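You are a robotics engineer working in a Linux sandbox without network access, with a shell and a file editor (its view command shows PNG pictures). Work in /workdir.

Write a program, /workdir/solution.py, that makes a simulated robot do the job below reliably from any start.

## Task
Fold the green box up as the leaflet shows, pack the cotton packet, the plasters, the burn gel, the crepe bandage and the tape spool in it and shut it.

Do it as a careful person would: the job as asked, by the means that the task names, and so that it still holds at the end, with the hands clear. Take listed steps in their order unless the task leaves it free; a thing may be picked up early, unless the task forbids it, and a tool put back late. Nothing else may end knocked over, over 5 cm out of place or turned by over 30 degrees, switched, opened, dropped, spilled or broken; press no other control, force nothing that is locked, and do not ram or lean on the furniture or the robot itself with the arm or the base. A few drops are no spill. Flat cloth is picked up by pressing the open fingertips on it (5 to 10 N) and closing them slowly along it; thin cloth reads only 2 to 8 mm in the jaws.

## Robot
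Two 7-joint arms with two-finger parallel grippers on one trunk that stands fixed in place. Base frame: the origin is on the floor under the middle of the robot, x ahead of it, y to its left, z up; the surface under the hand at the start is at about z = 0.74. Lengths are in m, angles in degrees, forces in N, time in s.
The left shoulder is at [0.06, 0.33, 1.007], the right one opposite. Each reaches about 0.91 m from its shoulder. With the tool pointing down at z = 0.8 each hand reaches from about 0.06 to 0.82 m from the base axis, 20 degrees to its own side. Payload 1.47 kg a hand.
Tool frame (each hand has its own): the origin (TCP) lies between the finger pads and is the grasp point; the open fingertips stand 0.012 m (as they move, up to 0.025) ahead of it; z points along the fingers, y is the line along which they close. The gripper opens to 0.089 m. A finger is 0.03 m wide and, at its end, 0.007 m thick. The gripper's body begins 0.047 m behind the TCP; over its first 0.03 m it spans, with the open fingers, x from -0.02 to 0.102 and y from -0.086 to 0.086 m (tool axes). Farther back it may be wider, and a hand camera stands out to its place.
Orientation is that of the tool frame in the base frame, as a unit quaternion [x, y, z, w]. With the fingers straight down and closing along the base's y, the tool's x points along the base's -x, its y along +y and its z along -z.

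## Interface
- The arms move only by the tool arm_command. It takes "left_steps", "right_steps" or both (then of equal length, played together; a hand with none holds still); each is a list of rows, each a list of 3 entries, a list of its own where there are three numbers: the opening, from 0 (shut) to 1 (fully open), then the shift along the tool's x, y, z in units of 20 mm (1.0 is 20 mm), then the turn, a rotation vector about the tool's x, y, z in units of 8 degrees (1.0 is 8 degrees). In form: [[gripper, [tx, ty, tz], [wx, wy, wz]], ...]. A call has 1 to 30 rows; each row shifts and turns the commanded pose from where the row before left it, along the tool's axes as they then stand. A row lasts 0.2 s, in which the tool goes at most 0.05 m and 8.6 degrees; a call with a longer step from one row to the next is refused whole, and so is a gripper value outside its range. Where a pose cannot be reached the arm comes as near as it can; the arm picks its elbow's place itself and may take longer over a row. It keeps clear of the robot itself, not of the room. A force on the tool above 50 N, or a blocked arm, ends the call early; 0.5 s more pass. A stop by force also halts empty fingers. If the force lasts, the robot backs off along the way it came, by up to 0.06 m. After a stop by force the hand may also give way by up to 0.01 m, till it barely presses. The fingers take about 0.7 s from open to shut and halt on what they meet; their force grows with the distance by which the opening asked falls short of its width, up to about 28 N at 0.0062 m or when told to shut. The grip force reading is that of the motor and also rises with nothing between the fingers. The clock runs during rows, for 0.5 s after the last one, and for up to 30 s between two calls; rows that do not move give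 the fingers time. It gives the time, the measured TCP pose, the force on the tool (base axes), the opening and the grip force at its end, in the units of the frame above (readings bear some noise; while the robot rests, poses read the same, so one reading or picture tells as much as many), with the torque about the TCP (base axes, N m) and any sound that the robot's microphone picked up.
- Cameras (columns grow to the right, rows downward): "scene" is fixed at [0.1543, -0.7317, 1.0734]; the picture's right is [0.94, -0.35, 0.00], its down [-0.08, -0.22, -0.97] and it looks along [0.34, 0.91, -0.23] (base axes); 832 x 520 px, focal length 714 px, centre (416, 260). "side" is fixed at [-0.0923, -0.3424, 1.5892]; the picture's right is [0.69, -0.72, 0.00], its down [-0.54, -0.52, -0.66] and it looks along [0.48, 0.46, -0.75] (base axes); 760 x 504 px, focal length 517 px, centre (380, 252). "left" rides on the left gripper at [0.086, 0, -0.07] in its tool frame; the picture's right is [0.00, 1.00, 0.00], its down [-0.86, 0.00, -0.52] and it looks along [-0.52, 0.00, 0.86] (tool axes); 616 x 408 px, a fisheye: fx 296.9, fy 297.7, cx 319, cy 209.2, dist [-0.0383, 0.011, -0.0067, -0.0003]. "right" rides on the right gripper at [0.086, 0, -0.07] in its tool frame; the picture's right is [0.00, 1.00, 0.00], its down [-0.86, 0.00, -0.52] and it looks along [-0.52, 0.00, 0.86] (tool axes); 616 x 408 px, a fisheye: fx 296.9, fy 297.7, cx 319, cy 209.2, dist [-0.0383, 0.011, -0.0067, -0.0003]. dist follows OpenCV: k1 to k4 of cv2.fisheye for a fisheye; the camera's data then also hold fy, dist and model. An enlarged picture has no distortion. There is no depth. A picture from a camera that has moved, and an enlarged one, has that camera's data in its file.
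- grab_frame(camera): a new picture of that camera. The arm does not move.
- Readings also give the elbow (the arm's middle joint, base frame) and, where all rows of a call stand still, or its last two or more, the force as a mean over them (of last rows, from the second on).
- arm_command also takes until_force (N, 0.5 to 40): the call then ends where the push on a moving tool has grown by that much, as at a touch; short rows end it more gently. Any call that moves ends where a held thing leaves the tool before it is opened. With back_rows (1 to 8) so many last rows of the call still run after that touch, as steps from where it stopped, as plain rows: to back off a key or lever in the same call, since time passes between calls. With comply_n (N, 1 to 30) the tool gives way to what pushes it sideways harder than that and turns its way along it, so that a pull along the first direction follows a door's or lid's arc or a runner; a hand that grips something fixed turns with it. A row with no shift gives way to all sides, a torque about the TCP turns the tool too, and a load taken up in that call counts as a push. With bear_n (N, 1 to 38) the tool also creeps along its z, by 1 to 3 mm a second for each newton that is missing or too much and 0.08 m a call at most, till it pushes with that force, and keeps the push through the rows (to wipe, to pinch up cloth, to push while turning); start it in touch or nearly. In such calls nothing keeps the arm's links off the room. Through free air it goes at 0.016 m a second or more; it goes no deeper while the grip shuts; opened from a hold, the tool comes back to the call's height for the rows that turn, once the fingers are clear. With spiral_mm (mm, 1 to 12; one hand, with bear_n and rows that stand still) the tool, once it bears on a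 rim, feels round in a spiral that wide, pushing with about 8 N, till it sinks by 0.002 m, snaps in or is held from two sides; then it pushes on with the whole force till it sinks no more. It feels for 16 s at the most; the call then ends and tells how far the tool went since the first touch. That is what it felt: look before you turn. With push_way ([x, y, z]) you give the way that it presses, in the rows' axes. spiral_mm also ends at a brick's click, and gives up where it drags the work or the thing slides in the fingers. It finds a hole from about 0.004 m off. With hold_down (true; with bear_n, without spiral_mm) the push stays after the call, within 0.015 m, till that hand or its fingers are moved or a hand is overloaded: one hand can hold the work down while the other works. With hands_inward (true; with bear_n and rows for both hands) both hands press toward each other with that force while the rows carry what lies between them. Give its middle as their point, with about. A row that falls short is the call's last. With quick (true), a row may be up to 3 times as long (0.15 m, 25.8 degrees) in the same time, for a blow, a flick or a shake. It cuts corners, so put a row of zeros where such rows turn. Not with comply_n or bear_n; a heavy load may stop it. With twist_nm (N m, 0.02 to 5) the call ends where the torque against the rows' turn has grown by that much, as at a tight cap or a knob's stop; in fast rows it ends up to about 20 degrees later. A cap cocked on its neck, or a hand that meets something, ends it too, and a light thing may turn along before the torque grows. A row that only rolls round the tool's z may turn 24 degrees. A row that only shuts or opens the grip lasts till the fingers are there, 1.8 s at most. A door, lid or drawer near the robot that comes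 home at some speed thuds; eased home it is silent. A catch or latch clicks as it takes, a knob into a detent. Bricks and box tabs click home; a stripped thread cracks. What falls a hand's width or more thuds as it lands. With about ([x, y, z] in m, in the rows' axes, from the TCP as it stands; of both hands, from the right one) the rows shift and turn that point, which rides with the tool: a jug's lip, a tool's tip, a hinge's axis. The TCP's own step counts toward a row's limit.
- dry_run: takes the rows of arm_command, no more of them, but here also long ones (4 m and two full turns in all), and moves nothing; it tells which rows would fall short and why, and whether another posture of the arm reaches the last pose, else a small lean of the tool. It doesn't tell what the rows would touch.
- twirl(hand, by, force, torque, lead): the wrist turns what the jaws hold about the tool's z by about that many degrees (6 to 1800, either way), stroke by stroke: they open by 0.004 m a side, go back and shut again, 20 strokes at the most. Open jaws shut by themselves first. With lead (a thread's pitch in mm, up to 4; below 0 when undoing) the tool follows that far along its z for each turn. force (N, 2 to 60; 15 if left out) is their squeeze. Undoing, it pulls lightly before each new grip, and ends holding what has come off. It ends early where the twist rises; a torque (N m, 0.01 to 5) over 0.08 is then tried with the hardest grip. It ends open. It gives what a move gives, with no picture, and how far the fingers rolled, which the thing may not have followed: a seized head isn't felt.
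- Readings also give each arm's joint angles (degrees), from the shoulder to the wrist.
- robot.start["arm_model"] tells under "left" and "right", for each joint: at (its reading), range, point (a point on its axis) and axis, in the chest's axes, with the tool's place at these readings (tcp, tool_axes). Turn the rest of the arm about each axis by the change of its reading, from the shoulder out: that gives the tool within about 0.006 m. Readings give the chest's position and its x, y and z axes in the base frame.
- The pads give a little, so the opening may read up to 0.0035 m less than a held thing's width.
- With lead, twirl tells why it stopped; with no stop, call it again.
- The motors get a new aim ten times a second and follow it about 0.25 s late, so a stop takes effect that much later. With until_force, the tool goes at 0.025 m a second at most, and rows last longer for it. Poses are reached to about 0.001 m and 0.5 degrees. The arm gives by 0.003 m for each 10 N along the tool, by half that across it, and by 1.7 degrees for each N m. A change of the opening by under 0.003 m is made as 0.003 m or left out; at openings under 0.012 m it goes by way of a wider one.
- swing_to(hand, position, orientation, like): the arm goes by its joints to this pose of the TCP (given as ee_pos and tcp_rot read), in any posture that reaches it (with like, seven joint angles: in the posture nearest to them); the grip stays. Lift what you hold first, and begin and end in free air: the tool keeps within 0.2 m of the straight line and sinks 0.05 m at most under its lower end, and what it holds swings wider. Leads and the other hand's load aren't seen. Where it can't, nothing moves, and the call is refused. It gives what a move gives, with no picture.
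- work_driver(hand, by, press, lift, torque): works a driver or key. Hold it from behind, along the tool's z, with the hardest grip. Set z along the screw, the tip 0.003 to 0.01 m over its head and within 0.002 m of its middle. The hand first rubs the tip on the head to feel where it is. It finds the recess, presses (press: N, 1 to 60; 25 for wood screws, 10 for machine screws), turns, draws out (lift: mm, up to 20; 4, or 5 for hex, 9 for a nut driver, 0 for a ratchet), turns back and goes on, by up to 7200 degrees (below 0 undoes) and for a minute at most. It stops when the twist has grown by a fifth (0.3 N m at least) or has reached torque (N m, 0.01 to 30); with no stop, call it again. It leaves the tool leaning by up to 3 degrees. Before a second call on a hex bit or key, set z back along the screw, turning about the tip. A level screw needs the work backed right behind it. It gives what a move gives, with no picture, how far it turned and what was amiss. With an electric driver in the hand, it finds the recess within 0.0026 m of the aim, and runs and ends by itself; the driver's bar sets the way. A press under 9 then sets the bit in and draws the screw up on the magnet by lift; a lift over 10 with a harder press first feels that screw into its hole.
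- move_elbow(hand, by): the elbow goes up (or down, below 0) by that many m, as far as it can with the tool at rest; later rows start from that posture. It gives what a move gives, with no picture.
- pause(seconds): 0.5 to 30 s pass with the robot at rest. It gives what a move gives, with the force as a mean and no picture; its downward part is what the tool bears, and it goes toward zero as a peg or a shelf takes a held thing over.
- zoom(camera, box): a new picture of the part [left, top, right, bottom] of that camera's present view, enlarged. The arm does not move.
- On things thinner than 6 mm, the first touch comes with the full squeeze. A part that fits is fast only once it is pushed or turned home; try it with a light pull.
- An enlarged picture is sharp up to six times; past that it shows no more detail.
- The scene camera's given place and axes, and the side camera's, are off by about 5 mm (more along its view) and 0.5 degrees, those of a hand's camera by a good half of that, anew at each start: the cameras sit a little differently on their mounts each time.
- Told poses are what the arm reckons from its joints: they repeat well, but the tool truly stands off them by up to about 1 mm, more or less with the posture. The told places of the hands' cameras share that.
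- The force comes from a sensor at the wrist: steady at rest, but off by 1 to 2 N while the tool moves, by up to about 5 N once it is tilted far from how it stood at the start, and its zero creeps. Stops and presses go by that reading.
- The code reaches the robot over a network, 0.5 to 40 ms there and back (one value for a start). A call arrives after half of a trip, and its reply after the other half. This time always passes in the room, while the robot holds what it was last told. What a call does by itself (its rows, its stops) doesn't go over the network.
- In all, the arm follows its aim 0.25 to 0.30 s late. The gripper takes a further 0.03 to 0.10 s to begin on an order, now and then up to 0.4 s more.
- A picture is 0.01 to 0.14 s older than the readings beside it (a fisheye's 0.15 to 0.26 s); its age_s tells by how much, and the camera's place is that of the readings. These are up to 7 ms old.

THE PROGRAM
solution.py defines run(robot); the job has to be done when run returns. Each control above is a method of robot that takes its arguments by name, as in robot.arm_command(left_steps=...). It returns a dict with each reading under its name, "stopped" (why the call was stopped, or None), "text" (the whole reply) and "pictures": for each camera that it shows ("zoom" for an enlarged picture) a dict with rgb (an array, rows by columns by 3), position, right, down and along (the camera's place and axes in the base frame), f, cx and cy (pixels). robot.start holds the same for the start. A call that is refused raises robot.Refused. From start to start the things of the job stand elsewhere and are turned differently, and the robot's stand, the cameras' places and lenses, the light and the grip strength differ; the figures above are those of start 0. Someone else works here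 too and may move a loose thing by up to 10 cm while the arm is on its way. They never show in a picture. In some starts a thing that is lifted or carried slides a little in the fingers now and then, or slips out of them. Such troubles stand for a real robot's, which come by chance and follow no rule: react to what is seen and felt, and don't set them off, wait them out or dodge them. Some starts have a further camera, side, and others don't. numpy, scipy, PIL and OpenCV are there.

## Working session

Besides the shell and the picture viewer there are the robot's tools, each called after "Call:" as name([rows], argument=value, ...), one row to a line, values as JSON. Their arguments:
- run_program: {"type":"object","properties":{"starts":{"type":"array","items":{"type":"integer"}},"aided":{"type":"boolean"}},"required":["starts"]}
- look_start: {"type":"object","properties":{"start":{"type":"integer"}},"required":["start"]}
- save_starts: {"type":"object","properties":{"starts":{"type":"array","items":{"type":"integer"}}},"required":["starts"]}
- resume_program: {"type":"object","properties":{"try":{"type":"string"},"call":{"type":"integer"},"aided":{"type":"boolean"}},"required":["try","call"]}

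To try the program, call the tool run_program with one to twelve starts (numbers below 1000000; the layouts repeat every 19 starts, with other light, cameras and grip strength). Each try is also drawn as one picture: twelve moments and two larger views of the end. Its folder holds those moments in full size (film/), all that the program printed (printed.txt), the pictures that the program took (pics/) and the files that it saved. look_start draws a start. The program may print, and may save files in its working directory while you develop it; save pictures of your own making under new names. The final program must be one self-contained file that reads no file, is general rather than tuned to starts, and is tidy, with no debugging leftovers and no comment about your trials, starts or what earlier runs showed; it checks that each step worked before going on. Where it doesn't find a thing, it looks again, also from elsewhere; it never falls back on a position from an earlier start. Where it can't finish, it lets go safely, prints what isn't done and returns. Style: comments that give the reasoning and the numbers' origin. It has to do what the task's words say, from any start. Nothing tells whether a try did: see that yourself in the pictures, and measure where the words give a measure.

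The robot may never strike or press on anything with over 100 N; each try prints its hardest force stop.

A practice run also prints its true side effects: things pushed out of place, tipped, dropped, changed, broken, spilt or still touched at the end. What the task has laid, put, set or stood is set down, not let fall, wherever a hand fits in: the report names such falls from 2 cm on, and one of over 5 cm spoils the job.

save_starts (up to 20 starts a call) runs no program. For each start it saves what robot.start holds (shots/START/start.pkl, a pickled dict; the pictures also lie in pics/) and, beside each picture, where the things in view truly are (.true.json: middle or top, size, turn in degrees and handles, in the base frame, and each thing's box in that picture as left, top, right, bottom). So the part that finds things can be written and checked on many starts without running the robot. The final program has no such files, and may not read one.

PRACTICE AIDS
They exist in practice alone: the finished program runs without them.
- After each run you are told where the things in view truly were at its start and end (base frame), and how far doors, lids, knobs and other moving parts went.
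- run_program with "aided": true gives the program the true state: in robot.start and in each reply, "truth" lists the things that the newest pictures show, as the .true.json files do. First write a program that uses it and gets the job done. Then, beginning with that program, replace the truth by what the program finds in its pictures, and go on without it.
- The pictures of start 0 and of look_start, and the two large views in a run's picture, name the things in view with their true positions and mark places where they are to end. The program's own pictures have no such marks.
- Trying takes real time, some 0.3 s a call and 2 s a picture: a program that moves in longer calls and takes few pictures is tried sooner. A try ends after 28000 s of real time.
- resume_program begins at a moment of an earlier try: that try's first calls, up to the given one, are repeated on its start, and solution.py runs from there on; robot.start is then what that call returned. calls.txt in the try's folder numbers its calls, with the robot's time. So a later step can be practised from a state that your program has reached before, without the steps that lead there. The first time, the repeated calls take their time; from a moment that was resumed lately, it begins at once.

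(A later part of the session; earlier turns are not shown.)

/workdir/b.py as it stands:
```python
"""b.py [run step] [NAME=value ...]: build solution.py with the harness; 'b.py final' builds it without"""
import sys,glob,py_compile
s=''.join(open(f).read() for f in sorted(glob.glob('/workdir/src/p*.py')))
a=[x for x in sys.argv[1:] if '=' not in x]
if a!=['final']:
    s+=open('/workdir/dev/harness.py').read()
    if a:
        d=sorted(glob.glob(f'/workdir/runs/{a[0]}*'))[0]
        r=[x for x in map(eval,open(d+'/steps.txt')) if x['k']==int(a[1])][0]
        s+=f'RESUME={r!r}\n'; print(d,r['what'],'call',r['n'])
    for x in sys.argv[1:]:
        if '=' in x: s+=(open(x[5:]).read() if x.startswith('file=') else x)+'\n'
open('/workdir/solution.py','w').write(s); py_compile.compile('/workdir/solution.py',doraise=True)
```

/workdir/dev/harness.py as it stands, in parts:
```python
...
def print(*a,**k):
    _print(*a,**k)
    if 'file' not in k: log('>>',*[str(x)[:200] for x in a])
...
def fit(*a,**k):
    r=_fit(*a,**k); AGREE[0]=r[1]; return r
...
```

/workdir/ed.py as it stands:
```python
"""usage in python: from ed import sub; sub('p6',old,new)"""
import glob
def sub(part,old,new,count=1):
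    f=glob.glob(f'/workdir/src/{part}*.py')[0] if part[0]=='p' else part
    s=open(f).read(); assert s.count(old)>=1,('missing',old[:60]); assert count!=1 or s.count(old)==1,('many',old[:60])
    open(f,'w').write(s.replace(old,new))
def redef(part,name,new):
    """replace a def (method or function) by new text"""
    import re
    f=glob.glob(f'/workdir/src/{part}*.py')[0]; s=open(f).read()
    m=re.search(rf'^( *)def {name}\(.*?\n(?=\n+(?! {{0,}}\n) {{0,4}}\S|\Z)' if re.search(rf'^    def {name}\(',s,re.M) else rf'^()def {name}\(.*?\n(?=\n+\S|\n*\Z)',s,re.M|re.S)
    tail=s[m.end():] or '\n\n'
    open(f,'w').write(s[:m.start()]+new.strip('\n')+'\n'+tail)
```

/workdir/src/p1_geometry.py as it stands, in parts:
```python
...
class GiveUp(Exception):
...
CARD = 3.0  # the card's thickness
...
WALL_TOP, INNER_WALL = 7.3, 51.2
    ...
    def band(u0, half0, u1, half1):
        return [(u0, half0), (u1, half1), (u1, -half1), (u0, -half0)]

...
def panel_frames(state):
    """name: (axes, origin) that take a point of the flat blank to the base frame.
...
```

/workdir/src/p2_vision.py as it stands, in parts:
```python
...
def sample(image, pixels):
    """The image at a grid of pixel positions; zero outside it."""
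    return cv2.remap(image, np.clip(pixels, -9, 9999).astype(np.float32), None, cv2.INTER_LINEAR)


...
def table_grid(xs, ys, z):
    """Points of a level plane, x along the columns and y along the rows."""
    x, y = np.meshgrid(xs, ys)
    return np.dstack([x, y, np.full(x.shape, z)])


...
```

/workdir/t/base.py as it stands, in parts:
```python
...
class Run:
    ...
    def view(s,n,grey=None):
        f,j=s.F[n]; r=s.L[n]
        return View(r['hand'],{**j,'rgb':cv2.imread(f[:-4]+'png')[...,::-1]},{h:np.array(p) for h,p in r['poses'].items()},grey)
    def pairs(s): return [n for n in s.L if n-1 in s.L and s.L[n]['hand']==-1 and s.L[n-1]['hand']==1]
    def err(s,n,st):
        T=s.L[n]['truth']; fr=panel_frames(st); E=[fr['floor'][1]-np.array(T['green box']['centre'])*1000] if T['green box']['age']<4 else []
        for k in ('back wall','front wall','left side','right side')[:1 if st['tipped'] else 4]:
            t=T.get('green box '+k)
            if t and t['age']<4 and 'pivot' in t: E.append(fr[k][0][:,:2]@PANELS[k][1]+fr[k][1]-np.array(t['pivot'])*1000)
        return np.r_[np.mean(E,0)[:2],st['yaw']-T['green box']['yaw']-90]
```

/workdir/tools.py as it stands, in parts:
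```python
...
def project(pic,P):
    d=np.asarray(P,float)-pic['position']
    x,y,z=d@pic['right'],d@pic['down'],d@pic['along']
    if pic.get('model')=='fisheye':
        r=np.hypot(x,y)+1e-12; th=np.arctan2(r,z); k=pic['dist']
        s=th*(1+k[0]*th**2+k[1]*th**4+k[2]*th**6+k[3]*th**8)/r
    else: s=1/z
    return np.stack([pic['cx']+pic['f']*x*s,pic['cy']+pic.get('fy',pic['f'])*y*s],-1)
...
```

```bash
cd /workdir; ls t/ | tr '\n' ' '; ls runs/112_start22/pics | sed -n '40,44p'; sed -n 1,40p t/g5.py
```

```text
base.py ev.py flat.py g2.py g3.py g4.py g5.py g6.py g7.py goods0.py goods1.py gv.py rf.py show.py 070_right.png
099_left.json
099_left.png
100_right.json
100_right.png
exec(open('/workdir/t/base.py').read())
from collections import defaultdict
S=defaultdict(list); N=list(GOODS)
for nm in sys.argv[1:]:
    R=Run(nm); ns=[n for n,r in R.L.items() if r['hand']==-1 and r['k']>0]; g=R.view(ns[0]).grey
    for n in ns:
        r=R.L[n]; p=np.array(r['poses'][-1]); z=p[2]-740
        if n-1 in R.L and R.L[n-1]['hand']==1: continue
        kind='hand' if p[6]<60 else 'far' if z>150 else 'box' if z>115 else 'A'
        v=None
        for name,G in GOODS.items():
            t=r['truth'].get(name)
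            if not t or t['age']>3: continue
            c=np.array(t['centre'])*1000; inbox=abs(c[0]-r['state']['x'])<77 and abs(c[1]-r['state']['y'])<96; d=c[:2]-p[:2]
            if kind=='hand' and np.hypot(*d)>12 or kind=='A' and (np.hypot(*(d-(55,0)))>22 or abs(p[3]+180)>5) or kind=='far' and inbox or kind=='box' and not inbox: continue
            v=R.view(n,g*(.55 if kind=='hand' else .75 if inbox else 1)); tl=t.get('tilt',0); W=G.ways_to_lie()
            true=0 if tl<45 or (tl>135 and G.is_round()) else 1 if tl>135 else len(W)-1
            if kind=='hand': W=[W[true]]; fl=c[2]-740-W[0].height/2
            else: fl=3 if inbox else 9
            res=[find_good(v,r['state'],[w],fl,c[:2]+3,16 if kind=='hand' else 50) for w in W]; i=0 if kind=='hand' else true
            S[name[:6],true,kind].append([res[i][0]*100,max([x[0]*100 for k,x in enumerate(res) if k!=i],default=0),np.hypot(res[i][1]-c[0],res[i][2]-c[1])])
            if kind=='far' and true==0: S[name[:6],0,'false'].append([100*max(find_good(v,r['state'],W,9,c[:2]+d,110)[0] for d in ((175,0),(-175,0),(0,175),(0,-175))),0,0]) if len(S[name[:6],0,'false'])<4*(sys.argv.index(nm)) else 0
for k in sorted(S): a=np.array(S[k]); print(*k,len(a),f'true {a[:,0].min():.0f}-{a[:,0].max():.0f} other<={a[:,1].max():.0f} margin {(a[:,0]-a[:,1]).min():.0f} err<={a[:,2].max():.1f}')
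```

```bash
cd /workdir; cat t/base.py t/show.py
```

```text
import glob,json,pickle,time,sys,os
for f in sorted(glob.glob('/workdir/src/p*.py')): exec(compile(open(f).read(),f,'exec'))
np.set_printoptions(precision=1,suppress=True,linewidth=200)
def rpose(s,h):
    n=SIDE[h]; A=Rotation.from_quat(s[n+'_tcp_rot']).as_matrix(); g=s[n+'_grip_width']*1000
    return np.r_[np.array(s[n+'_ee_pos'])*1000+A[:,2]*tip_lead(g),0,0,0,g]
def state0(): return {'x':400,'y':100,'yaw':0,'table':TABLE,'tipped':0,**dict.fromkeys(PANELS,0.),**dict.fromkeys(MOUNTS,0.)}
def startviews(n):
    s=pickle.load(open(f'/workdir/shots/{n}/start.pkl','rb')); T={}
    for f in glob.glob(f'/workdir/shots/{n}/pics/*.true.json'):
        d=json.load(open(f))
        for t in (d if isinstance(d,list) else d.get('things',d)):
            if 'centre' in t: T[t['name']]={**T.get(t['name'],{}),**t}
    hp={h:rpose(s,h) for h in HANDS}
    return [View(h,s['pictures'][SIDE[h]],hp) for h in HANDS],T,s
def draw(v,st,k=2):
    im=np.clip(v.rgb*170,0,255).astype(np.uint8); im[v.clear<.5]=im[v.clear<.5]//2+np.array([50,0,50],np.uint8)
    im=cv2.resize(im,None,fx=k,fy=k,interpolation=cv2.INTER_CUBIC); o=v.outlines(st)
    for p in np.split(o,PANEL_ENDS[:-1]): cv2.polylines(im,[np.round(((p+.5)*k-.5)*8).astype(np.int32)],True,(255,255,0),1,cv2.LINE_AA,3)
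    pc,n,pl,f=match_edges(v,st,5); m=edge_middles(o)[pc]
    for a,b,ok in zip(m,pl,f): cv2.circle(im,tuple(np.round((b+.5)*k-.5).astype(int).tolist()),2,(0,0,255) if ok and np.linalg.norm(a-b)<2 else (255,0,0),-1)
    return im[...,::-1]
class Run:
    def __init__(s,name):
        s.d=sorted(glob.glob(f'/workdir/runs/{name}*'))[0]; s.L={r['n']:r for r in map(eval,open(s.d+'/looks.txt'))}
        s.P=[(f,json.load(open(f))) for f in sorted(glob.glob(s.d+'/pics/*[tf]t.json')+glob.glob(s.d+'/pics/*right.json')) if '000_' not in f]
        s.P.sort(key=lambda x:int(os.path.basename(x[0]).split('_')[0])); s.F={}; i=0
        for n,r in s.L.items():
            while np.abs(np.array(s.P[i][1]['position'])*1000-r['eye']).max()>0.3: i+=1
            s.F[n]=s.P[i]; i+=1
    def view(s,n,grey=None):
        f,j=s.F[n]; r=s.L[n]
        return View(r['hand'],{**j,'rgb':cv2.imread(f[:-4]+'png')[...,::-1]},{h:np.array(p) for h,p in r['poses'].items()},grey)
    def pairs(s): return [n for n in s.L if n-1 in s.L and s.L[n]['hand']==-1 and s.L[n-1]['hand']==1]
    def err(s,n,st):
        T=s.L[n]['truth']; fr=panel_frames(st); E=[fr['floor'][1]-np.array(T['green box']['centre'])*1000] if T['green box']['age']<4 else []
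        for k in ('back wall','front wall','left side','right side')[:1 if st['tipped'] else 4]:
            t=T.get('green box '+k)
            if t and t['age']<4 and 'pivot' in t: E.append(fr[k][0][:,:2]@PANELS[k][1]+fr[k][1]-np.array(t['pivot'])*1000)
        return np.r_[np.mean(E,0)[:2],st['yaw']-T['green box']['yaw']-90]
exec(open('/workdir/t/base.py').read())
R=Run(sys.argv[1]); rows=[]
for n in map(int,sys.argv[2:]):
    r=R.L[n]; V=[R.view(n-1),R.view(n)]; g={**r['state'],**{k:a for k,(a,_) in r['creases'].items()}}
    st,q=fit(V,g,{"x":5,"y":5,"yaw":2,**{k:b for k,(_,b) in r['creases'].items()}}); print(n,round(q,2),R.err(n,st) if r['truth'] else '')
    rows.append(np.hstack([draw(v,st)[:,60:-60] for v in V]))
im=np.vstack(rows); cv2.imwrite('/tmp/a.png',cv2.resize(im,None,fx=.8,fy=.8,interpolation=cv2.INTER_AREA))
```

```bash
cd /workdir; python3 t/show.py 112_start22 179
```

```text
179 0.76 [-0.   1.  -0.4]
```

View /tmp/a.png

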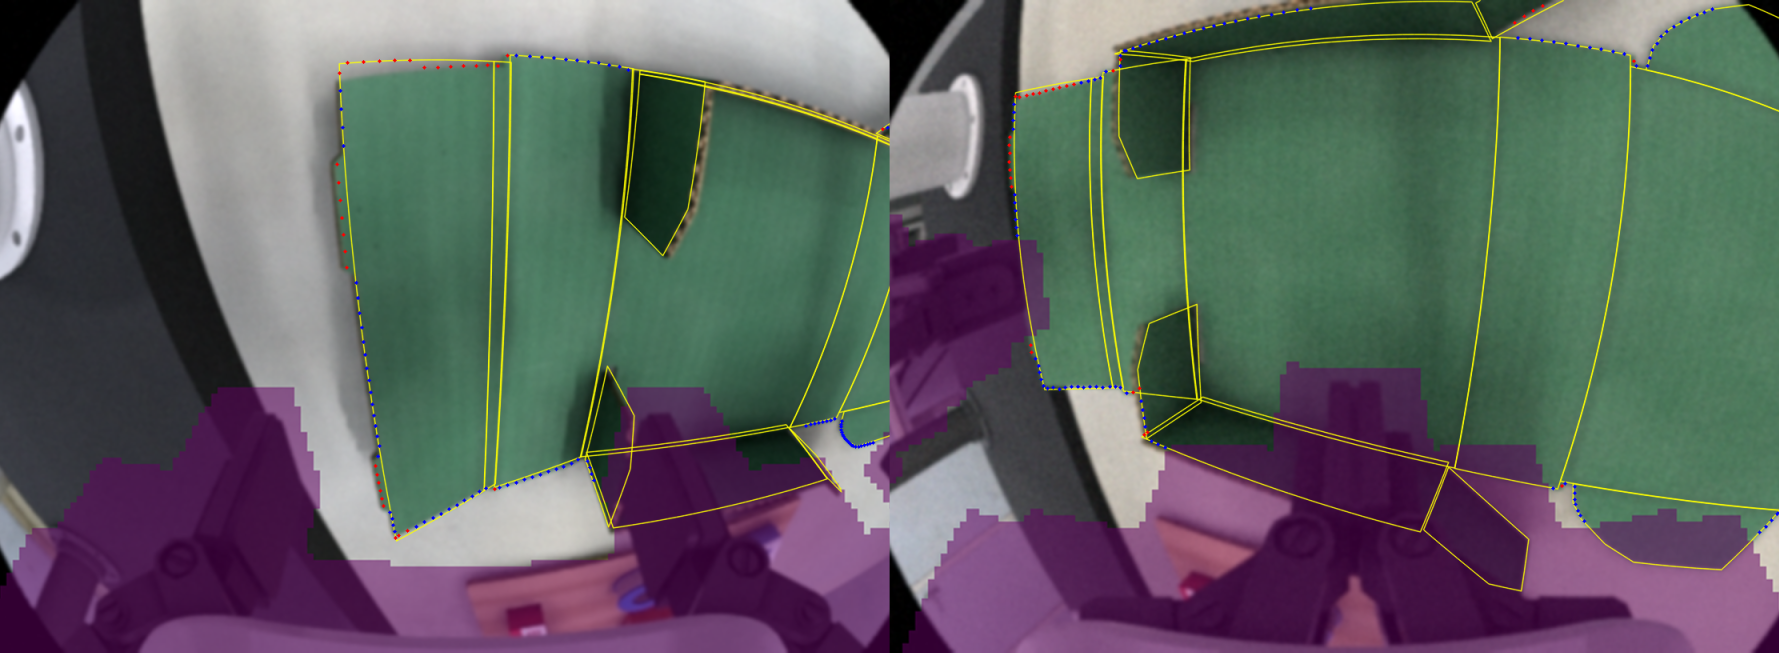

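```bash
cd /workdir; sed -n 95,177p src/p1_geometry.py; cat > t/iw.py <<'E'
exec(open('/workdir/t/base.py').read())
for nm,n in (('112_start22',179),('112_start19',168),('112_start24',166)):
    R=Run(nm); r=R.L[n]; V=[R.view(n-1),R.view(n)]; g={**r['state'],**{k:a for k,(a,_) in r['creases'].items()}}
    st,q=fit(V,g,{"x":5,"y":5,"yaw":2,**{k:b for k,(_,b) in r['creases'].items()}})
    A,o=panel_frames(st)['inner wall']; us=np.arange(-196,-120,.25); vs=np.arange(-105,105,.25)
    P=table_grid(us,vs,1.5)@A.T+o; e=sample(V[0].excess,V[0].project(P,st)); m=e>0.5*np.median(e[e>.05])
    print(nm,[(u,round(float(m[:,np.searchsorted(us,u)].sum()*.125),1)) for u in (-125,-133,-140,-160,-185)])
    print([(v,float(us[m[np.searchsorted(vs,v)].argmax()])) for v in range(-72,73,8)])
E
python3 t/iw.py
```

```text
        outside = np.maximum(blocks[:, :1] - skin, skin - blocks[:, 1:])
        gap = min(gap, (np.linalg.norm(np.maximum(outside, 0), axis=2) + np.minimum(outside.max(2), 0)).min())
    return gap


# ---------------------------------------------------------------------------------------------------------------
# The box's shape. The creases and cut edges of the flat blank were measured in rectified pictures of it.

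CARD = 3.0  # the card's thickness
HALF_DEPTH, HALF_WIDTH = 77.0, 96.3  # the floor, from its middle to its creases
WALL = 52.4  # front and back wall, crease to crease
WALL_TOP, INNER_WALL = 7.3, 51.2
SIDE_WALL, EAR_HINGE = 53.7, 73.3
LID, WING_HINGE, WING, FLAP = 143.6, 91.7, 45.8, 46.2
LID_HINGE = HALF_DEPTH + WALL
FLAP_HINGE = LID_HINGE + LID


def blank():
    """name: (parent, a point of the crease, the direction away from the parent, outline), parents first."""
    def band(u0, half0, u1, half1):
        return [(u0, half0), (u1, half1), (u1, -half1), (u0, -half0)]

    top = -HALF_DEPTH - WALL
    inner = top - WALL_TOP
    panels = {
        "floor": (None, None, None, band(-HALF_DEPTH, HALF_WIDTH, HALF_DEPTH, HALF_WIDTH)),
        "front wall": ("floor", (-HALF_DEPTH, 0), (-1, 0), band(-HALF_DEPTH, 96.5, top, 96.5)),
        "wall top": ("front wall", (top, 0), (-1, 0), band(top, 94, inner, 94)),
        "inner wall": ("wall top", (inner, 0), (-1, 0), band(inner, 94, inner - INNER_WALL, 94)),
        "back wall": ("floor", (HALF_DEPTH, 0), (1, 0), band(HALF_DEPTH, 96.5, LID_HINGE, 96.5)),
        "lid": ("back wall", (LID_HINGE, 0), (1, 0), band(LID_HINGE, WING_HINGE, FLAP_HINGE, WING_HINGE)),
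        "flap": ("lid", (FLAP_HINGE, 0), (1, 0), band(FLAP_HINGE, 87, FLAP_HINGE + FLAP, 76)),
    }
    rim = HALF_WIDTH + SIDE_WALL
    side = np.array([(-EAR_HINGE, HALF_WIDTH), (-EAR_HINGE, rim), (EAR_HINGE, rim), (EAR_HINGE, HALF_WIDTH)])
    ear = np.array([(EAR_HINGE, 100), (133.5, 100), (133.5, 137.5), (113, 148), (EAR_HINGE, 148)])
    wing = np.array([(136, WING_HINGE), (139.5, 103), (147, 112.5), (166, 127), (188, WING_HINGE + WING),
                     (250, WING_HINGE + WING), (267, WING_HINGE)])
    for s, name in SIDE.items():
        panels[f"{name} side"] = ("floor", (0, s * HALF_WIDTH), (0, s), side * (1, s))
        panels[f"{name} front ear"] = (f"{name} side", (-EAR_HINGE, 0), (-1, 0), ear * (-1, s))
        panels[f"{name} back ear"] = (f"{name} side", (EAR_HINGE, 0), (1, 0), ear * (1, s))
        panels[f"{name} wing"] = ("lid", (0, s * WING_HINGE), (0, s), wing * (1, s))
    return panels


def densify(outline, step=5.0):
    """Points all along a closed outline, since a fisheye bends its straight edges."""
    corners = np.asarray(outline, float)
    return np.vstack([np.linspace(a, b, int(np.linalg.norm(b - a) / step) + 1, endpoint=False)
                      for a, b in zip(corners, np.roll(corners, -1, axis=0))])


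PANELS = blank()
OUTLINES = {name: densify(panel[3]) for name, panel in PANELS.items()}


def panel_frames(state):
    """name: (axes, origin) that take a point of the flat blank to the base frame.

    The state holds x, y, yaw and table, each crease's angle, and "tipped": 1 while the back wall lies on the
    table and carries the tray in the air, else 0.
    """
    def folded(frame, crease, outward, angle):
        axes, origin = frame
        turn, point = rotation(np.array([outward[1], -outward[0], 0.0]) * angle), np.array([*crease, 0.0])
        return axes @ turn, origin + axes @ (point - turn @ point)

    lying = about_z(state["yaw"]), np.array([state["x"], state["y"], state["table"] + CARD / 2])
    frames = {"floor": folded(lying, (HALF_DEPTH, 0), (-1, 0), state["tipped"] * state["back wall"])}
    for name, (parent, crease, outward, _) in PANELS.items():
        if parent:
            frames[name] = folded(frames[parent], crease, outward, state[name])
    return frames


def faces(state, eye):
    """name: the outline of that face of each panel which is turned to the eye. Cut edges are not green."""
    return {name: OUTLINES[name] @ axes[:, :2].T + origin + axes[:, 2] * np.sign((eye - origin) @ axes[:, 2]) * CARD / 2
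            for name, (axes, origin) in panel_frames(state).items()}


112_start22 [(-125, 98.4), (-133, 95.1), (-140, 92.6), (-160, 91.9), (-185, 90.4)]
[(-72, -188.25), (-64, -190.75), (-56, -190.75), (-48, -190.75), (-40, -190.5), (-32, -187.5), (-24, -187.75), (-16, -187.5), (-8, -187.5), (0, -187.5), (8, -187.25), (16, -187.5), (24, -187.5), (32, -187.5), (40, -190.5), (48, -190.75), (56, -190.75), (64, -190.75), (72, -187.75)]
112_start19 [(-125, 100.5), (-133, 95.5), (-140, 94.5), (-160, 93.9), (-185, 93.0)]
[(-72, -189.5), (-64, -191.0), (-56, -191.0), (-48, -190.75), (-40, -190.5), (-32, -187.75), (-24, -187.5), (-16, -187.5), (-8, -187.5), (0, -187.5), (8, -187.25), (16, -187.25), (24, -187.25), (32, -187.5), (40, -190.5), (48, -190.5), (56, -190.5), (64, -190.25), (72, -187.75)]
112_start24 [(-125, 98.9), (-133, 95.5), (-140, 93.1), (-160, 92.4), (-185, 91.2)]
[(-72, -189.25), (-64, -190.75), (-56, -190.75), (-48, -190.5), (-40, -190.25), (-32, -187.5), (-24, -187.5), (-16, -187.5), (-8, -187.25), (0, -187.25), (8, -187.25), (16, -187.25), (24, -187.25), (32, -187.5), (40, -190.5), (48, -190.5), (56, -190.5), (64, -190.5), (72, -187.75)]
```

```bash
cd /workdir; cat > t/q.py <<'E'
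exec(open('/workdir/t/base.py').read())
for nm in sys.argv[1:]:
    R=Run(nm); Q=[]; E=[]
    for n in R.pairs():
        r=R.L[n]
        if not 0<r['k']<=10: continue
        nxt=[x for m,x in R.L.items() if m>n][0]; V=[R.view(n-1),R.view(n)]; g={**r['state'],**{k:a for k,(a,_) in r['creases'].items()}}
        st,q=fit(V,g,{"x":5,"y":5,"yaw":2,**{k:b for k,(_,b) in r['creases'].items()}}); Q.append(int(q*100)); E.append(R.err(n,st))
    print(nm,*Q,np.mean(E,0),np.abs(E).max(0))
E
python3 t/q.py 112_start19 112_start23; python3 - <<'E'
from ed import *
sub('p1','''    panels = {
''','''    edge = inner - INNER_WALL
    tabbed = np.array([(inner, 93), (edge, 91.3), (edge, 69), (edge - CARD, 66), (edge - CARD, 38), (edge, 35)])
    panels = {
''')
sub('p1','band(inner, 94, inner - INNER_WALL, 94)','np.vstack([tabbed, tabbed[::-1] * (1, -1)])')
E
python3 t/q.py 112_start19 112_start23
```

```text
112_start19 98 97 97 98 96 98 98 94 98 92 96 90 92 92 84 81 80 92 91 97 [ 0.8 -0.1  0. ] [1.4 1.1 0.7]
112_start23 97 98 95 97 96 98 97 97 97 96 90 89 92 90 85 78 80 90 92 97 [-0.9  0.2 -0. ] [1.9 0.9 0.6]
112_start19 98 98 99 100 99 99 95 94 99 94 98 90 98 97 90 87 87 92 95 97 [ 0.9 -0.2  0.1] [1.4 1.1 0.7]
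112_start23 99 99 99 98 99 99 97 98 99 96 96 93 98 97 93 93 93 94 98 97 [-0.8  0.2 -0. ] [1.9 0.7 0.5]
```

```bash
cd /workdir; python3 b.py "SNAP=(25,26)"
```

```text
(no output)
```

Call:
run_program(starts=[45,28,48,49,31,32,33,53,35,36,37], aided=true)

```text
start 45: the program ran to its end; ended at 858 s after 601 calls; force stops 0; side effects: none; picture: runs/114_start45/film.png
truly, at the start (base frame, m): green box middle [0.374, 0.158, 0.741], turned -100.0 degrees; cotton packet middle [0.473, -0.076, 0.761], turned -88.0 degrees; green box inside top [0.376, 0.158, 0.743], turned -100.0 degrees; plasters middle [0.382, -0.158, 0.759], turned -102.0 degrees; burn gel middle [0.279, -0.1, 0.76], turned -92.0 degrees; crepe bandage middle [0.463, -0.172, 0.761], turned -96.0 degrees; tape spool middle [0.377, -0.059, 0.758], turned -96.0 degrees; goods board middle [0.377, -0.109, 0.744], turned -96.0 degrees; green box right side middle [0.353, 0.037, 0.741], turned to 0.0 degrees (shut 90.0, open 0.0); green box back wall middle [0.476, 0.141, 0.741], turned to -0.0 degrees (shut 90.0, open 0.0); green box right back ear middle [0.454, 0.02, 0.741], turned to 0.0 degrees (shut 90.0, open 0.0); green box front wall middle [0.272, 0.176, 0.741], turned to -0.0 degrees (shut 90.0, open 0.0); green box right front ear middle [0.252, 0.055, 0.741], turned to -0.0 degrees (shut 90.0, open 0.0); green box wall top middle [0.243, 0.181, 0.741], turned to -0.0 degrees (shut 90.0, open 0.0); green box left side middle [0.395, 0.28, 0.741], turned to 0.0 degrees (shut 90.0, open 0.0); green box inner wall middle [0.214, 0.186, 0.741], turned to -0.0 degrees (shut 90.0, open 0.0)
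truly, at the end (base frame, m): green box middle [0.394, 0.156, 0.741], turned -91.0 degrees; cotton packet middle [0.372, 0.21, 0.755], turned 0.0 degrees; green box inside top [0.396, 0.156, 0.743], turned -91.0 degrees; plasters middle [0.369, 0.093, 0.753], turned -1.0 degrees; burn gel middle [0.382, 0.151, 0.754], turned 9.0 degrees; crepe bandage middle [0.441, 0.205, 0.755], turned 5.0 degrees; tape spool middle [0.436, 0.107, 0.752], turned -27.0 degrees; green box left lid wing middle [0.4, 0.248, 0.774], turned to 88.6 degrees (shut 90.0, open 0.0); green box right lid wing middle [0.396, 0.063, 0.774], turned to 89.4 degrees (shut 90.0, open 0.0); green box left side middle [0.396, 0.252, 0.768], turned to 91.3 degrees (shut 90.0, open 0.0); green box right side middle [0.392, 0.059, 0.768], turned to 90.6 degrees (shut 90.0, open 0.0); green box left back ear middle [0.469, 0.221, 0.767], turned to 89.5 degrees (shut 90.0, open 0.0); green box right back ear middle [0.466, 0.087, 0.768], turned to 89.5 degrees (shut 90.0, open 0.0); goods board middle [0.377, -0.109, 0.744], turned -96.0 degrees; green box lid middle [0.401, 0.156, 0.794], turned to 92.8 degrees (shut 90.0, open 0.0); green box back wall middle [0.472, 0.154, 0.768], turned to 87.6 degrees (shut 90.0, open 0.0)
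truly, parts that move: green box right side turns from 90 (shut) to 0 (open) degrees: 0 at the start, 0 to 157.6 on the way, 90.6 at the end; green box back wall turns from 90 (shut) to 0 (open) degrees: -0 at the start, -0.1 to 87.6 on the way, 87.6 at the end; green box right back ear turns from 90 (shut) to 0 (open) degrees: 0 at the start, -68 to 167.3 on the way, 89.5 at the end; green box front wall turns from 90 (shut) to 0 (open) degrees: -0 at the start, -0 to 90.6 on the way, 89.5 at the end; green box right front ear turns from 90 (shut) to 0 (open) degrees: -0 at the start, -68.1 to 162.9 on the way, 89.6 at the end; green box wall top turns from 90 (shut) to 0 (open) degrees: -0 at the start, -0 to 97.4 on the way, 93.1 at the end; green box left side turns from 90 (shut) to 0 (open) degrees: 0 at the start, 0 to 156.7 on the way, 91.3 at the end; green box inner wall turns from 90 (shut) to 0 (open) degrees: -0 at the start, -1.6 to 109 on the way, 86.1 at the end
Not right yet: lifting the front strip.
The box is folded, packed and shut.

start 28: the program ran to its end; ended at 832 s after 570 calls; force stops 0; side effects: none; picture: runs/114_start28/film.png
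truly, at the start (base frame, m): green box middle [0.425, 0.153, 0.741], turned -107.0 degrees; cotton packet middle [0.506, -0.079, 0.761], turned -80.0 degrees; green box inside top [0.427, 0.152, 0.743], turned -107.0 degrees; plasters middle [0.427, -0.172, 0.759], turned -94.0 degrees; burn gel middle [0.318, -0.128, 0.76], turned -84.0 degrees; crepe bandage middle [0.51, -0.175, 0.761], turned -88.0 degrees; tape spool middle [0.409, -0.074, 0.758], turned -88.0 degrees; green box back wall middle [0.524, 0.122, 0.741], turned to -0.0 degrees (shut 90.0, open 0.0); green box right side middle [0.389, 0.035, 0.741], turned to 0.0 degrees (shut 90.0, open 0.0); green box right back ear middle [0.487, 0.005, 0.741], turned to 0.0 degrees (shut 90.0, open 0.0); green box front wall middle [0.326, 0.183, 0.741], turned to -0.0 degrees (shut 90.0, open 0.0); green box left side middle [0.461, 0.27, 0.741], turned to 0.0 degrees (shut 90.0, open 0.0); green box left back ear middle [0.559, 0.24, 0.741], turned to 0.0 degrees (shut 90.0, open 0.0); green box right front ear middle [0.291, 0.065, 0.741], turned to -0.0 degrees (shut 90.0, open 0.0); green box wall top middle [0.298, 0.192, 0.741], turned to -0.0 degrees (shut 90.0, open 0.0); green box lid middle [0.617, 0.093, 0.741], turned to 0.0 degrees (shut 90.0, open 0.0)
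truly, at the end (base frame, m): green box middle [0.394, 0.156, 0.741], turned -90.0 degrees; cotton packet middle [0.374, 0.21, 0.755], turned 1.0 degrees; green box inside top [0.396, 0.156, 0.743], turned -90.0 degrees; plasters middle [0.371, 0.093, 0.753], turned 0.0 degrees; burn gel middle [0.384, 0.15, 0.754], turned 10.0 degrees; crepe bandage middle [0.439, 0.205, 0.755], turned 14.0 degrees; tape spool middle [0.437, 0.108, 0.752], turned -18.0 degrees; green box left lid wing middle [0.398, 0.248, 0.774], turned to 89.3 degrees (shut 90.0, open 0.0); green box right lid wing middle [0.398, 0.064, 0.774], turned to 88.9 degrees (shut 90.0, open 0.0); green box left side middle [0.395, 0.252, 0.768], turned to 91.3 degrees (shut 90.0, open 0.0); green box right side middle [0.394, 0.06, 0.768], turned to 90.8 degrees (shut 90.0, open 0.0); green box right back ear middle [0.468, 0.089, 0.768], turned to 89.5 degrees (shut 90.0, open 0.0); goods board middle [0.416, -0.124, 0.744], turned -88.0 degrees; green box lid middle [0.402, 0.156, 0.794], turned to 92.4 degrees (shut 90.0, open 0.0); green box back wall middle [0.472, 0.156, 0.768], turned to 87.6 degrees (shut 90.0, open 0.0); green box left front ear middle [0.321, 0.223, 0.767], turned to 89.6 degrees (shut 90.0, open 0.0)
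truly, parts that move: green box back wall turns from 90 (shut) to 0 (open) degrees: -0 at the start, -0.1 to 87.6 on the way, 87.6 at the end; green box right side turns from 90 (shut) to 0 (open) degrees: 0 at the start, 0 to 157.5 on the way, 90.8 at the end; green box right back ear turns from 90 (shut) to 0 (open) degrees: 0 at the start, -67.3 to 167.8 on the way, 89.5 at the end; green box front wall turns from 90 (shut) to 0 (open) degrees: -0 at the start, -0 to 90.6 on the way, 89.5 at the end; green box left side turns from 90 (shut) to 0 (open) degrees: 0 at the start, 0 to 157.7 on the way, 91.3 at the end; green box left back ear turns from 90 (shut) to 0 (open) degrees: 0 at the start, -68.2 to 165.5 on the way, 89.5 at the end; green box right front ear turns from 90 (shut) to 0 (open) degrees: -0 at the start, -67.4 to 164.2 on the way, 89.6 at the end; green box wall top turns from 90 (shut) to 0 (open) degrees: -0 at the start, -0 to 97.7 on the way, 93.5 at the end
The box is folded, packed and shut.

start 48: the program ran to its end; ended at 826 s after 569 calls; force stops 0; side effects: none; picture: runs/114_start48/film.png
truly, at the start (base frame, m): green box middle [0.422, 0.195, 0.741], turned -94.0 degrees; cotton packet middle [0.523, -0.044, 0.761], turned -83.0 degrees; green box inside top [0.423, 0.195, 0.743], turned -94.0 degrees; plasters middle [0.441, -0.133, 0.759], turned -97.0 degrees; burn gel middle [0.333, -0.084, 0.76], turned -87.0 degrees; crepe bandage middle [0.522, -0.14, 0.761], turned -91.0 degrees; tape spool middle [0.427, -0.035, 0.758], turned -91.0 degrees; goods board middle [0.431, -0.085, 0.744], turned -91.0 degrees; green box right side middle [0.413, 0.073, 0.741], turned to 0.0 degrees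 (shut 90.0, open 0.0); green box back wall middle [0.525, 0.188, 0.741], turned to -0.0 degrees (shut 90.0, open 0.0); green box right back ear middle [0.515, 0.065, 0.741], turned to 0.0 degrees (shut 90.0, open 0.0); green box front wall middle [0.319, 0.203, 0.741], turned to -0.0 degrees (shut 90.0, open 0.0); green box right front ear middle [0.311, 0.08, 0.741], turned to -0.0 degrees (shut 90.0, open 0.0); green box wall top middle [0.289, 0.205, 0.741], turned to -0.0 degrees (shut 90.0, open 0.0); green box left side middle [0.431, 0.318, 0.741], turned to 0.0 degrees (shut 90.0, open 0.0); green box left back ear middle [0.533, 0.311, 0.741], turned to 0.0 degrees (shut 90.0, open 0.0)
truly, at the end (base frame, m): green box middle [0.391, 0.155, 0.741], turned -90.0 degrees; cotton packet middle [0.371, 0.209, 0.755], turned 0.0 degrees; green box inside top [0.393, 0.155, 0.743], turned -90.0 degrees; plasters middle [0.367, 0.092, 0.753], turned -1.0 degrees; burn gel middle [0.381, 0.15, 0.754], turned 9.0 degrees; crepe bandage middle [0.437, 0.203, 0.755], turned 11.0 degrees; tape spool middle [0.434, 0.107, 0.752], turned -21.0 degrees; goods board middle [0.431, -0.085, 0.744], turned -91.0 degrees; green box left lid wing middle [0.396, 0.247, 0.774], turned to 89.6 degrees (shut 90.0, open 0.0); green box right lid wing middle [0.395, 0.063, 0.774], turned to 90.1 degrees (shut 90.0, open 0.0); green box right side middle [0.391, 0.059, 0.768], turned to 90.7 degrees (shut 90.0, open 0.0); green box left side middle [0.392, 0.251, 0.768], turned to 91.3 degrees (shut 90.0, open 0.0); green box right back ear middle [0.464, 0.088, 0.768], turned to 89.5 degrees (shut 90.0, open 0.0); green box left back ear middle [0.465, 0.221, 0.767], turned to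 89.5 degrees (shut 90.0, open 0.0); green box lid middle [0.398, 0.155, 0.794], turned to 92.7 degrees (shut 90.0, open 0.0); green box back wall middle [0.469, 0.154, 0.768], turned to 87.6 degrees (shut 90.0, open 0.0)
truly, parts that move: green box right side turns from 90 (shut) to 0 (open) degrees: 0 at the start, 0 to 157.6 on the way, 90.7 at the end; green box back wall turns from 90 (shut) to 0 (open) degrees: -0 at the start, -0.2 to 87.6 on the way, 87.6 at the end; green box right back ear turns from 90 (shut) to 0 (open) degrees: 0 at the start, -68 to 168.1 on the way, 89.5 at the end; green box front wall turns from 90 (shut) to 0 (open) degrees: -0 at the start, -0 to 90.6 on the way, 89.5 at the end; green box right front ear turns from 90 (shut) to 0 (open) degrees: -0 at the start, -68.1 to 164.7 on the way, 89.6 at the end; green box wall top turns from 90 (shut) to 0 (open) degrees: -0 at the start, -0 to 97.7 on the way, 91.2 at the end; green box left side turns from 90 (shut) to 0 (open) degrees: 0 at the start, 0 to 158.2 on the way, 91.3 at the end; green box left back ear turns from 90 (shut) to 0 (open) degrees: 0 at the start, -69.7 to 165.4 on the way, 89.5 at the end
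The box is folded, packed and shut.

start 49: the program ran to its end; ended at 842 s after 577 calls; force stops 0; side effects: none; picture: runs/114_start49/film.png
truly, at the start (base frame, m): green box middle [0.443, 0.16, 0.741], turned -105.0 degrees; cotton packet middle [0.522, -0.071, 0.761], turned -76.0 degrees; green box inside top [0.444, 0.16, 0.743], turned -105.0 degrees; plasters middle [0.449, -0.169, 0.759], turned -90.0 degrees; burn gel middle [0.337, -0.131, 0.76], turned -80.0 degrees; crepe bandage middle [0.531, -0.167, 0.761], turned -84.0 degrees; tape spool middle [0.425, -0.073, 0.758], turned -84.0 degrees; goods board middle [0.434, -0.122, 0.744], turned -84.0 degrees; green box front wall middle [0.343, 0.188, 0.741], turned to -0.0 degrees (shut 90.0, open 0.0); green box left side middle [0.476, 0.279, 0.741], turned to 0.0 degrees (shut 90.0, open 0.0); green box wall top middle [0.314, 0.196, 0.741], turned to -0.0 degrees (shut 90.0, open 0.0); green box back wall middle [0.542, 0.133, 0.741], turned to -0.0 degrees (shut 90.0, open 0.0); green box right side middle [0.41, 0.041, 0.741], turned to 0.0 degrees (shut 90.0, open 0.0); green box left front ear middle [0.377, 0.306, 0.741], turned to -0.0 degrees (shut 90.0, open 0.0); green box inner wall middle [0.286, 0.203, 0.741], turned to -0.0 degrees (shut 90.0, open 0.0); green box right back ear middle [0.509, 0.014, 0.741], turned to 0.0 degrees (shut 90.0, open 0.0)
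truly, at the end (base frame, m): green box middle [0.392, 0.156, 0.741], turned -90.0 degrees; cotton packet middle [0.372, 0.211, 0.755], turned 0.0 degrees; green box inside top [0.394, 0.156, 0.743], turned -90.0 degrees; plasters middle [0.368, 0.095, 0.753], turned -1.0 degrees; burn gel middle [0.383, 0.15, 0.754], turned 9.0 degrees; crepe bandage middle [0.439, 0.205, 0.755], turned 19.0 degrees; tape spool middle [0.436, 0.108, 0.752], turned -14.0 degrees; green box left lid wing middle [0.397, 0.248, 0.773], turned to 90.0 degrees (shut 90.0, open 0.0); green box right lid wing middle [0.396, 0.064, 0.773], turned to 90.0 degrees (shut 90.0, open 0.0); green box left side middle [0.393, 0.252, 0.768], turned to 91.3 degrees (shut 90.0, open 0.0); green box left back ear middle [0.466, 0.222, 0.767], turned to 89.5 degrees (shut 90.0, open 0.0); green box right side middle [0.392, 0.06, 0.768], turned to 90.7 degrees (shut 90.0, open 0.0); goods board middle [0.434, -0.122, 0.744], turned -84.0 degrees; green box right back ear middle [0.465, 0.088, 0.768], turned to 89.5 degrees (shut 90.0, open 0.0); green box lid middle [0.399, 0.156, 0.793], turned to 93.4 degrees (shut 90.0, open 0.0); green box back wall middle [0.47, 0.155, 0.768], turned to 87.7 degrees (shut 90.0, open 0.0)
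truly, parts that move: green box front wall turns from 90 (shut) to 0 (open) degrees: -0 at the start, -0 to 90.6 on the way, 89.5 at the end; green box left side turns from 90 (shut) to 0 (open) degrees: 0 at the start, 0 to 157.7 on the way, 91.3 at the end; green box wall top turns from 90 (shut) to 0 (open) degrees: -0 at the start, -0 to 97.6 on the way, 93.5 at the end; green box back wall turns from 90 (shut) to 0 (open) degrees: -0 at the start, -0.2 to 87.7 on the way, 87.7 at the end; green box right side turns from 90 (shut) to 0 (open) degrees: 0 at the start, 0 to 157.7 on the way, 90.7 at the end; green box left front ear turns from 90 (shut) to 0 (open) degrees: -0 at the start, -68.2 to 162.3 on the way, 89.6 at the end; green box inner wall turns from 90 (shut) to 0 (open) degrees: -0 at the start, -0.7 to 110.9 on the way, 85.8 at the end; green box right back ear turns from 90 (shut) to 0 (open) degrees: 0 at the start, -68 to 167.2 on the way, 89.5 at the end
The box is folded, packed and shut.

start 31: the program ran to its end; ended at 904 s after 626 calls; force stops 0; side effects: none; picture: runs/114_start31/film.png
truly, at the start (base frame, m): green box middle [0.416, 0.166, 0.741], turned -76.0 degrees; cotton packet middle [0.456, -0.068, 0.761], turned -76.0 degrees; green box inside top [0.417, 0.167, 0.743], turned -76.0 degrees; plasters middle [0.384, -0.165, 0.759], turned -90.0 degrees; burn gel middle [0.271, -0.128, 0.76], turned -80.0 degrees; crepe bandage middle [0.466, -0.163, 0.761], turned -84.0 degrees; tape spool middle [0.359, -0.069, 0.758], turned -84.0 degrees; green box back wall middle [0.516, 0.192, 0.741], turned to -0.0 degrees (shut 90.0, open 0.0); green box right side middle [0.446, 0.047, 0.741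], turned to 0.0 degrees (shut 90.0, open 0.0); green box front wall middle [0.315, 0.141, 0.741], turned to -0.0 degrees (shut 90.0, open 0.0); goods board middle [0.369, -0.118, 0.744], turned -84.0 degrees; green box left side middle [0.385, 0.286, 0.741], turned to 0.0 degrees (shut 90.0, open 0.0); green box right back ear middle [0.545, 0.072, 0.741], turned to 0.0 degrees (shut 90.0, open 0.0); green box wall top middle [0.286, 0.134, 0.741], turned to -0.0 degrees (shut 90.0, open 0.0); green box left back ear middle [0.485, 0.311, 0.741], turned to 0.0 degrees (shut 90.0, open 0.0); green box right front ear middle [0.346, 0.022, 0.741], turned to -0.0 degrees (shut 90.0, open 0.0)
truly, at the end (base frame, m): green box middle [0.393, 0.156, 0.741], turned -90.0 degrees; cotton packet middle [0.37, 0.21, 0.755], turned 0.0 degrees; green box inside top [0.394, 0.156, 0.743], turned -90.0 degrees; plasters middle [0.366, 0.093, 0.753], turned -1.0 degrees; burn gel middle [0.379, 0.151, 0.754], turned 10.0 degrees; crepe bandage middle [0.435, 0.207, 0.755], turned 19.0 degrees; tape spool middle [0.434, 0.109, 0.752], turned -15.0 degrees; green box left lid wing middle [0.397, 0.248, 0.774], turned to 90.2 degrees (shut 90.0, open 0.0); green box right lid wing middle [0.396, 0.064, 0.774], turned to 88.7 degrees (shut 90.0, open 0.0); green box left side middle [0.393, 0.252, 0.768], turned to 91.3 degrees (shut 90.0, open 0.0); green box left back ear middle [0.466, 0.223, 0.767], turned to 89.5 degrees (shut 90.0, open 0.0); green box right side middle [0.393, 0.06, 0.768], turned to 90.7 degrees (shut 90.0, open 0.0); green box right back ear middle [0.466, 0.089, 0.768], turned to 89.5 degrees (shut 90.0, open 0.0); goods board middle [0.369, -0.118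, 0.744], turned -84.0 degrees; green box lid middle [0.4, 0.156, 0.795], turned to 92.3 degrees (shut 90.0, open 0.0); green box back wall middle [0.47, 0.156, 0.768], turned to 87.6 degrees (shut 90.0, open 0.0)
truly, parts that move: green box back wall turns from 90 (shut) to 0 (open) degrees: -0 at the start, -0 to 87.6 on the way, 87.6 at the end; green box right side turns from 90 (shut) to 0 (open) degrees: 0 at the start, 0 to 156.5 on the way, 90.7 at the end; green box front wall turns from 90 (shut) to 0 (open) degrees: -0 at the start, -0 to 90.6 on the way, 89.5 at the end; green box left side turns from 90 (shut) to 0 (open) degrees: 0 at the start, 0 to 157.8 on the way, 91.3 at the end; green box right back ear turns from 90 (shut) to 0 (open) degrees: 0 at the start, -64.3 to 169.2 on the way, 89.5 at the end; green box wall top turns from 90 (shut) to 0 (open) degrees: -0 at the start, -0 to 97.5 on the way, 93.5 at the end; green box left back ear turns from 90 (shut) to 0 (open) degrees: 0 at the start, -68.4 to 164.7 on the way, 89.5 at the end; green box right front ear turns from 90 (shut) to 0 (open) degrees: -0 at the start, -64.3 to 163.4 on the way, 89.6 at the end
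Not right yet: bringing the blank into reach.
Trouble with packing the crepe bandage: it slipped out of the fingers
The box is folded, packed and shut.

start 32: the program ran to its end; ended at 820 s after 569 calls; force stops 0; side effects: none; picture: runs/114_start32/film.png
truly, at the start (base frame, m): green box middle [0.394, 0.187, 0.741], turned -97.0 degrees; cotton packet middle [0.522, -0.061, 0.761], turned -83.0 degrees; green box inside top [0.396, 0.187, 0.743], turned -97.0 degrees; plasters middle [0.439, -0.15, 0.759], turned -97.0 degrees; burn gel middle [0.331, -0.101, 0.76], turned -87.0 degrees; crepe bandage middle [0.521, -0.157, 0.761], turned -91.0 degrees; tape spool middle [0.425, -0.052, 0.758], turned -91.0 degrees; green box back wall middle [0.497, 0.174, 0.741], turned to -0.0 degrees (shut 90.0, open 0.0); green box right side middle [0.379, 0.065, 0.741], turned to 0.0 degrees (shut 90.0, open 0.0); green box right back ear middle [0.48, 0.052, 0.741], turned to 0.0 degrees (shut 90.0, open 0.0); green box left side middle [0.41, 0.309, 0.741], turned to 0.0 degrees (shut 90.0, open 0.0); green box front wall middle [0.292, 0.2, 0.741], turned to -0.0 degrees (shut 90.0, open 0.0); green box left back ear middle [0.511, 0.296, 0.741], turned to 0.0 degrees (shut 90.0, open 0.0); green box lid middle [0.594, 0.162, 0.741], turned to 0.0 degrees (shut 90.0, open 0.0); green box wall top middle [0.262, 0.204, 0.741], turned to -0.0 degrees (shut 90.0, open 0.0); green box right front ear middle [0.277, 0.078, 0.741], turned to -0.0 degrees (shut 90.0, open 0.0)
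truly, at the end (base frame, m): green box middle [0.392, 0.156, 0.741], turned -90.0 degrees; cotton packet middle [0.371, 0.211, 0.755], turned 0.0 degrees; green box inside top [0.394, 0.156, 0.743], turned -90.0 degrees; plasters middle [0.368, 0.095, 0.753], turned 0.0 degrees; burn gel middle [0.383, 0.151, 0.754], turned 10.0 degrees; crepe bandage middle [0.437, 0.205, 0.755], turned 11.0 degrees; tape spool middle [0.435, 0.108, 0.752], turned -20.0 degrees; green box left lid wing middle [0.396, 0.248, 0.774], turned to 89.8 degrees (shut 90.0, open 0.0); green box right lid wing middle [0.396, 0.064, 0.774], turned to 90.0 degrees (shut 90.0, open 0.0); goods board middle [0.429, -0.102, 0.744], turned -91.0 degrees; green box left side middle [0.392, 0.252, 0.768], turned to 91.3 degrees (shut 90.0, open 0.0); green box right side middle [0.392, 0.06, 0.768], turned to 90.9 degrees (shut 90.0, open 0.0); green box left back ear middle [0.465, 0.223, 0.767], turned to 89.5 degrees (shut 90.0, open 0.0); green box right back ear middle [0.465, 0.09, 0.768], turned to 89.5 degrees (shut 90.0, open 0.0); green box lid middle [0.399, 0.156, 0.795], turned to 92.3 degrees (shut 90.0, open 0.0); green box back wall middle [0.47, 0.156, 0.768], turned to 87.6 degrees (shut 90.0, open 0.0)
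truly, parts that move: green box back wall turns from 90 (shut) to 0 (open) degrees: -0 at the start, -0.1 to 87.6 on the way, 87.6 at the end; green box right side turns from 90 (shut) to 0 (open) degrees: 0 at the start, 0 to 157.2 on the way, 90.9 at the end; green box right back ear turns from 90 (shut) to 0 (open) degrees: 0 at the start, -66.5 to 166.3 on the way, 89.5 at the end; green box left side turns from 90 (shut) to 0 (open) degrees: 0 at the start, 0 to 157.8 on the way, 91.3 at the end; green box front wall turns from 90 (shut) to 0 (open) degrees: -0 at the start, -0 to 90.6 on the way, 89.5 at the end; green box left back ear turns from 90 (shut) to 0 (open) degrees: 0 at the start, -68.4 to 165.6 on the way, 89.5 at the end; green box lid turns from 90 (shut) to 0 (open) degrees: 0 at the start, -0.4 to 92.4 on the way, 92.3 at the end; green box wall top turns from 90 (shut) to 0 (open) degrees: -0 at the start, -0 to 97.6 on the way, 93.5 at the end
The box is folded, packed and shut.

start 33: the program ran to its end; ended at 834 s after 590 calls; force stops 0; side effects: none; picture: runs/114_start33/film.png
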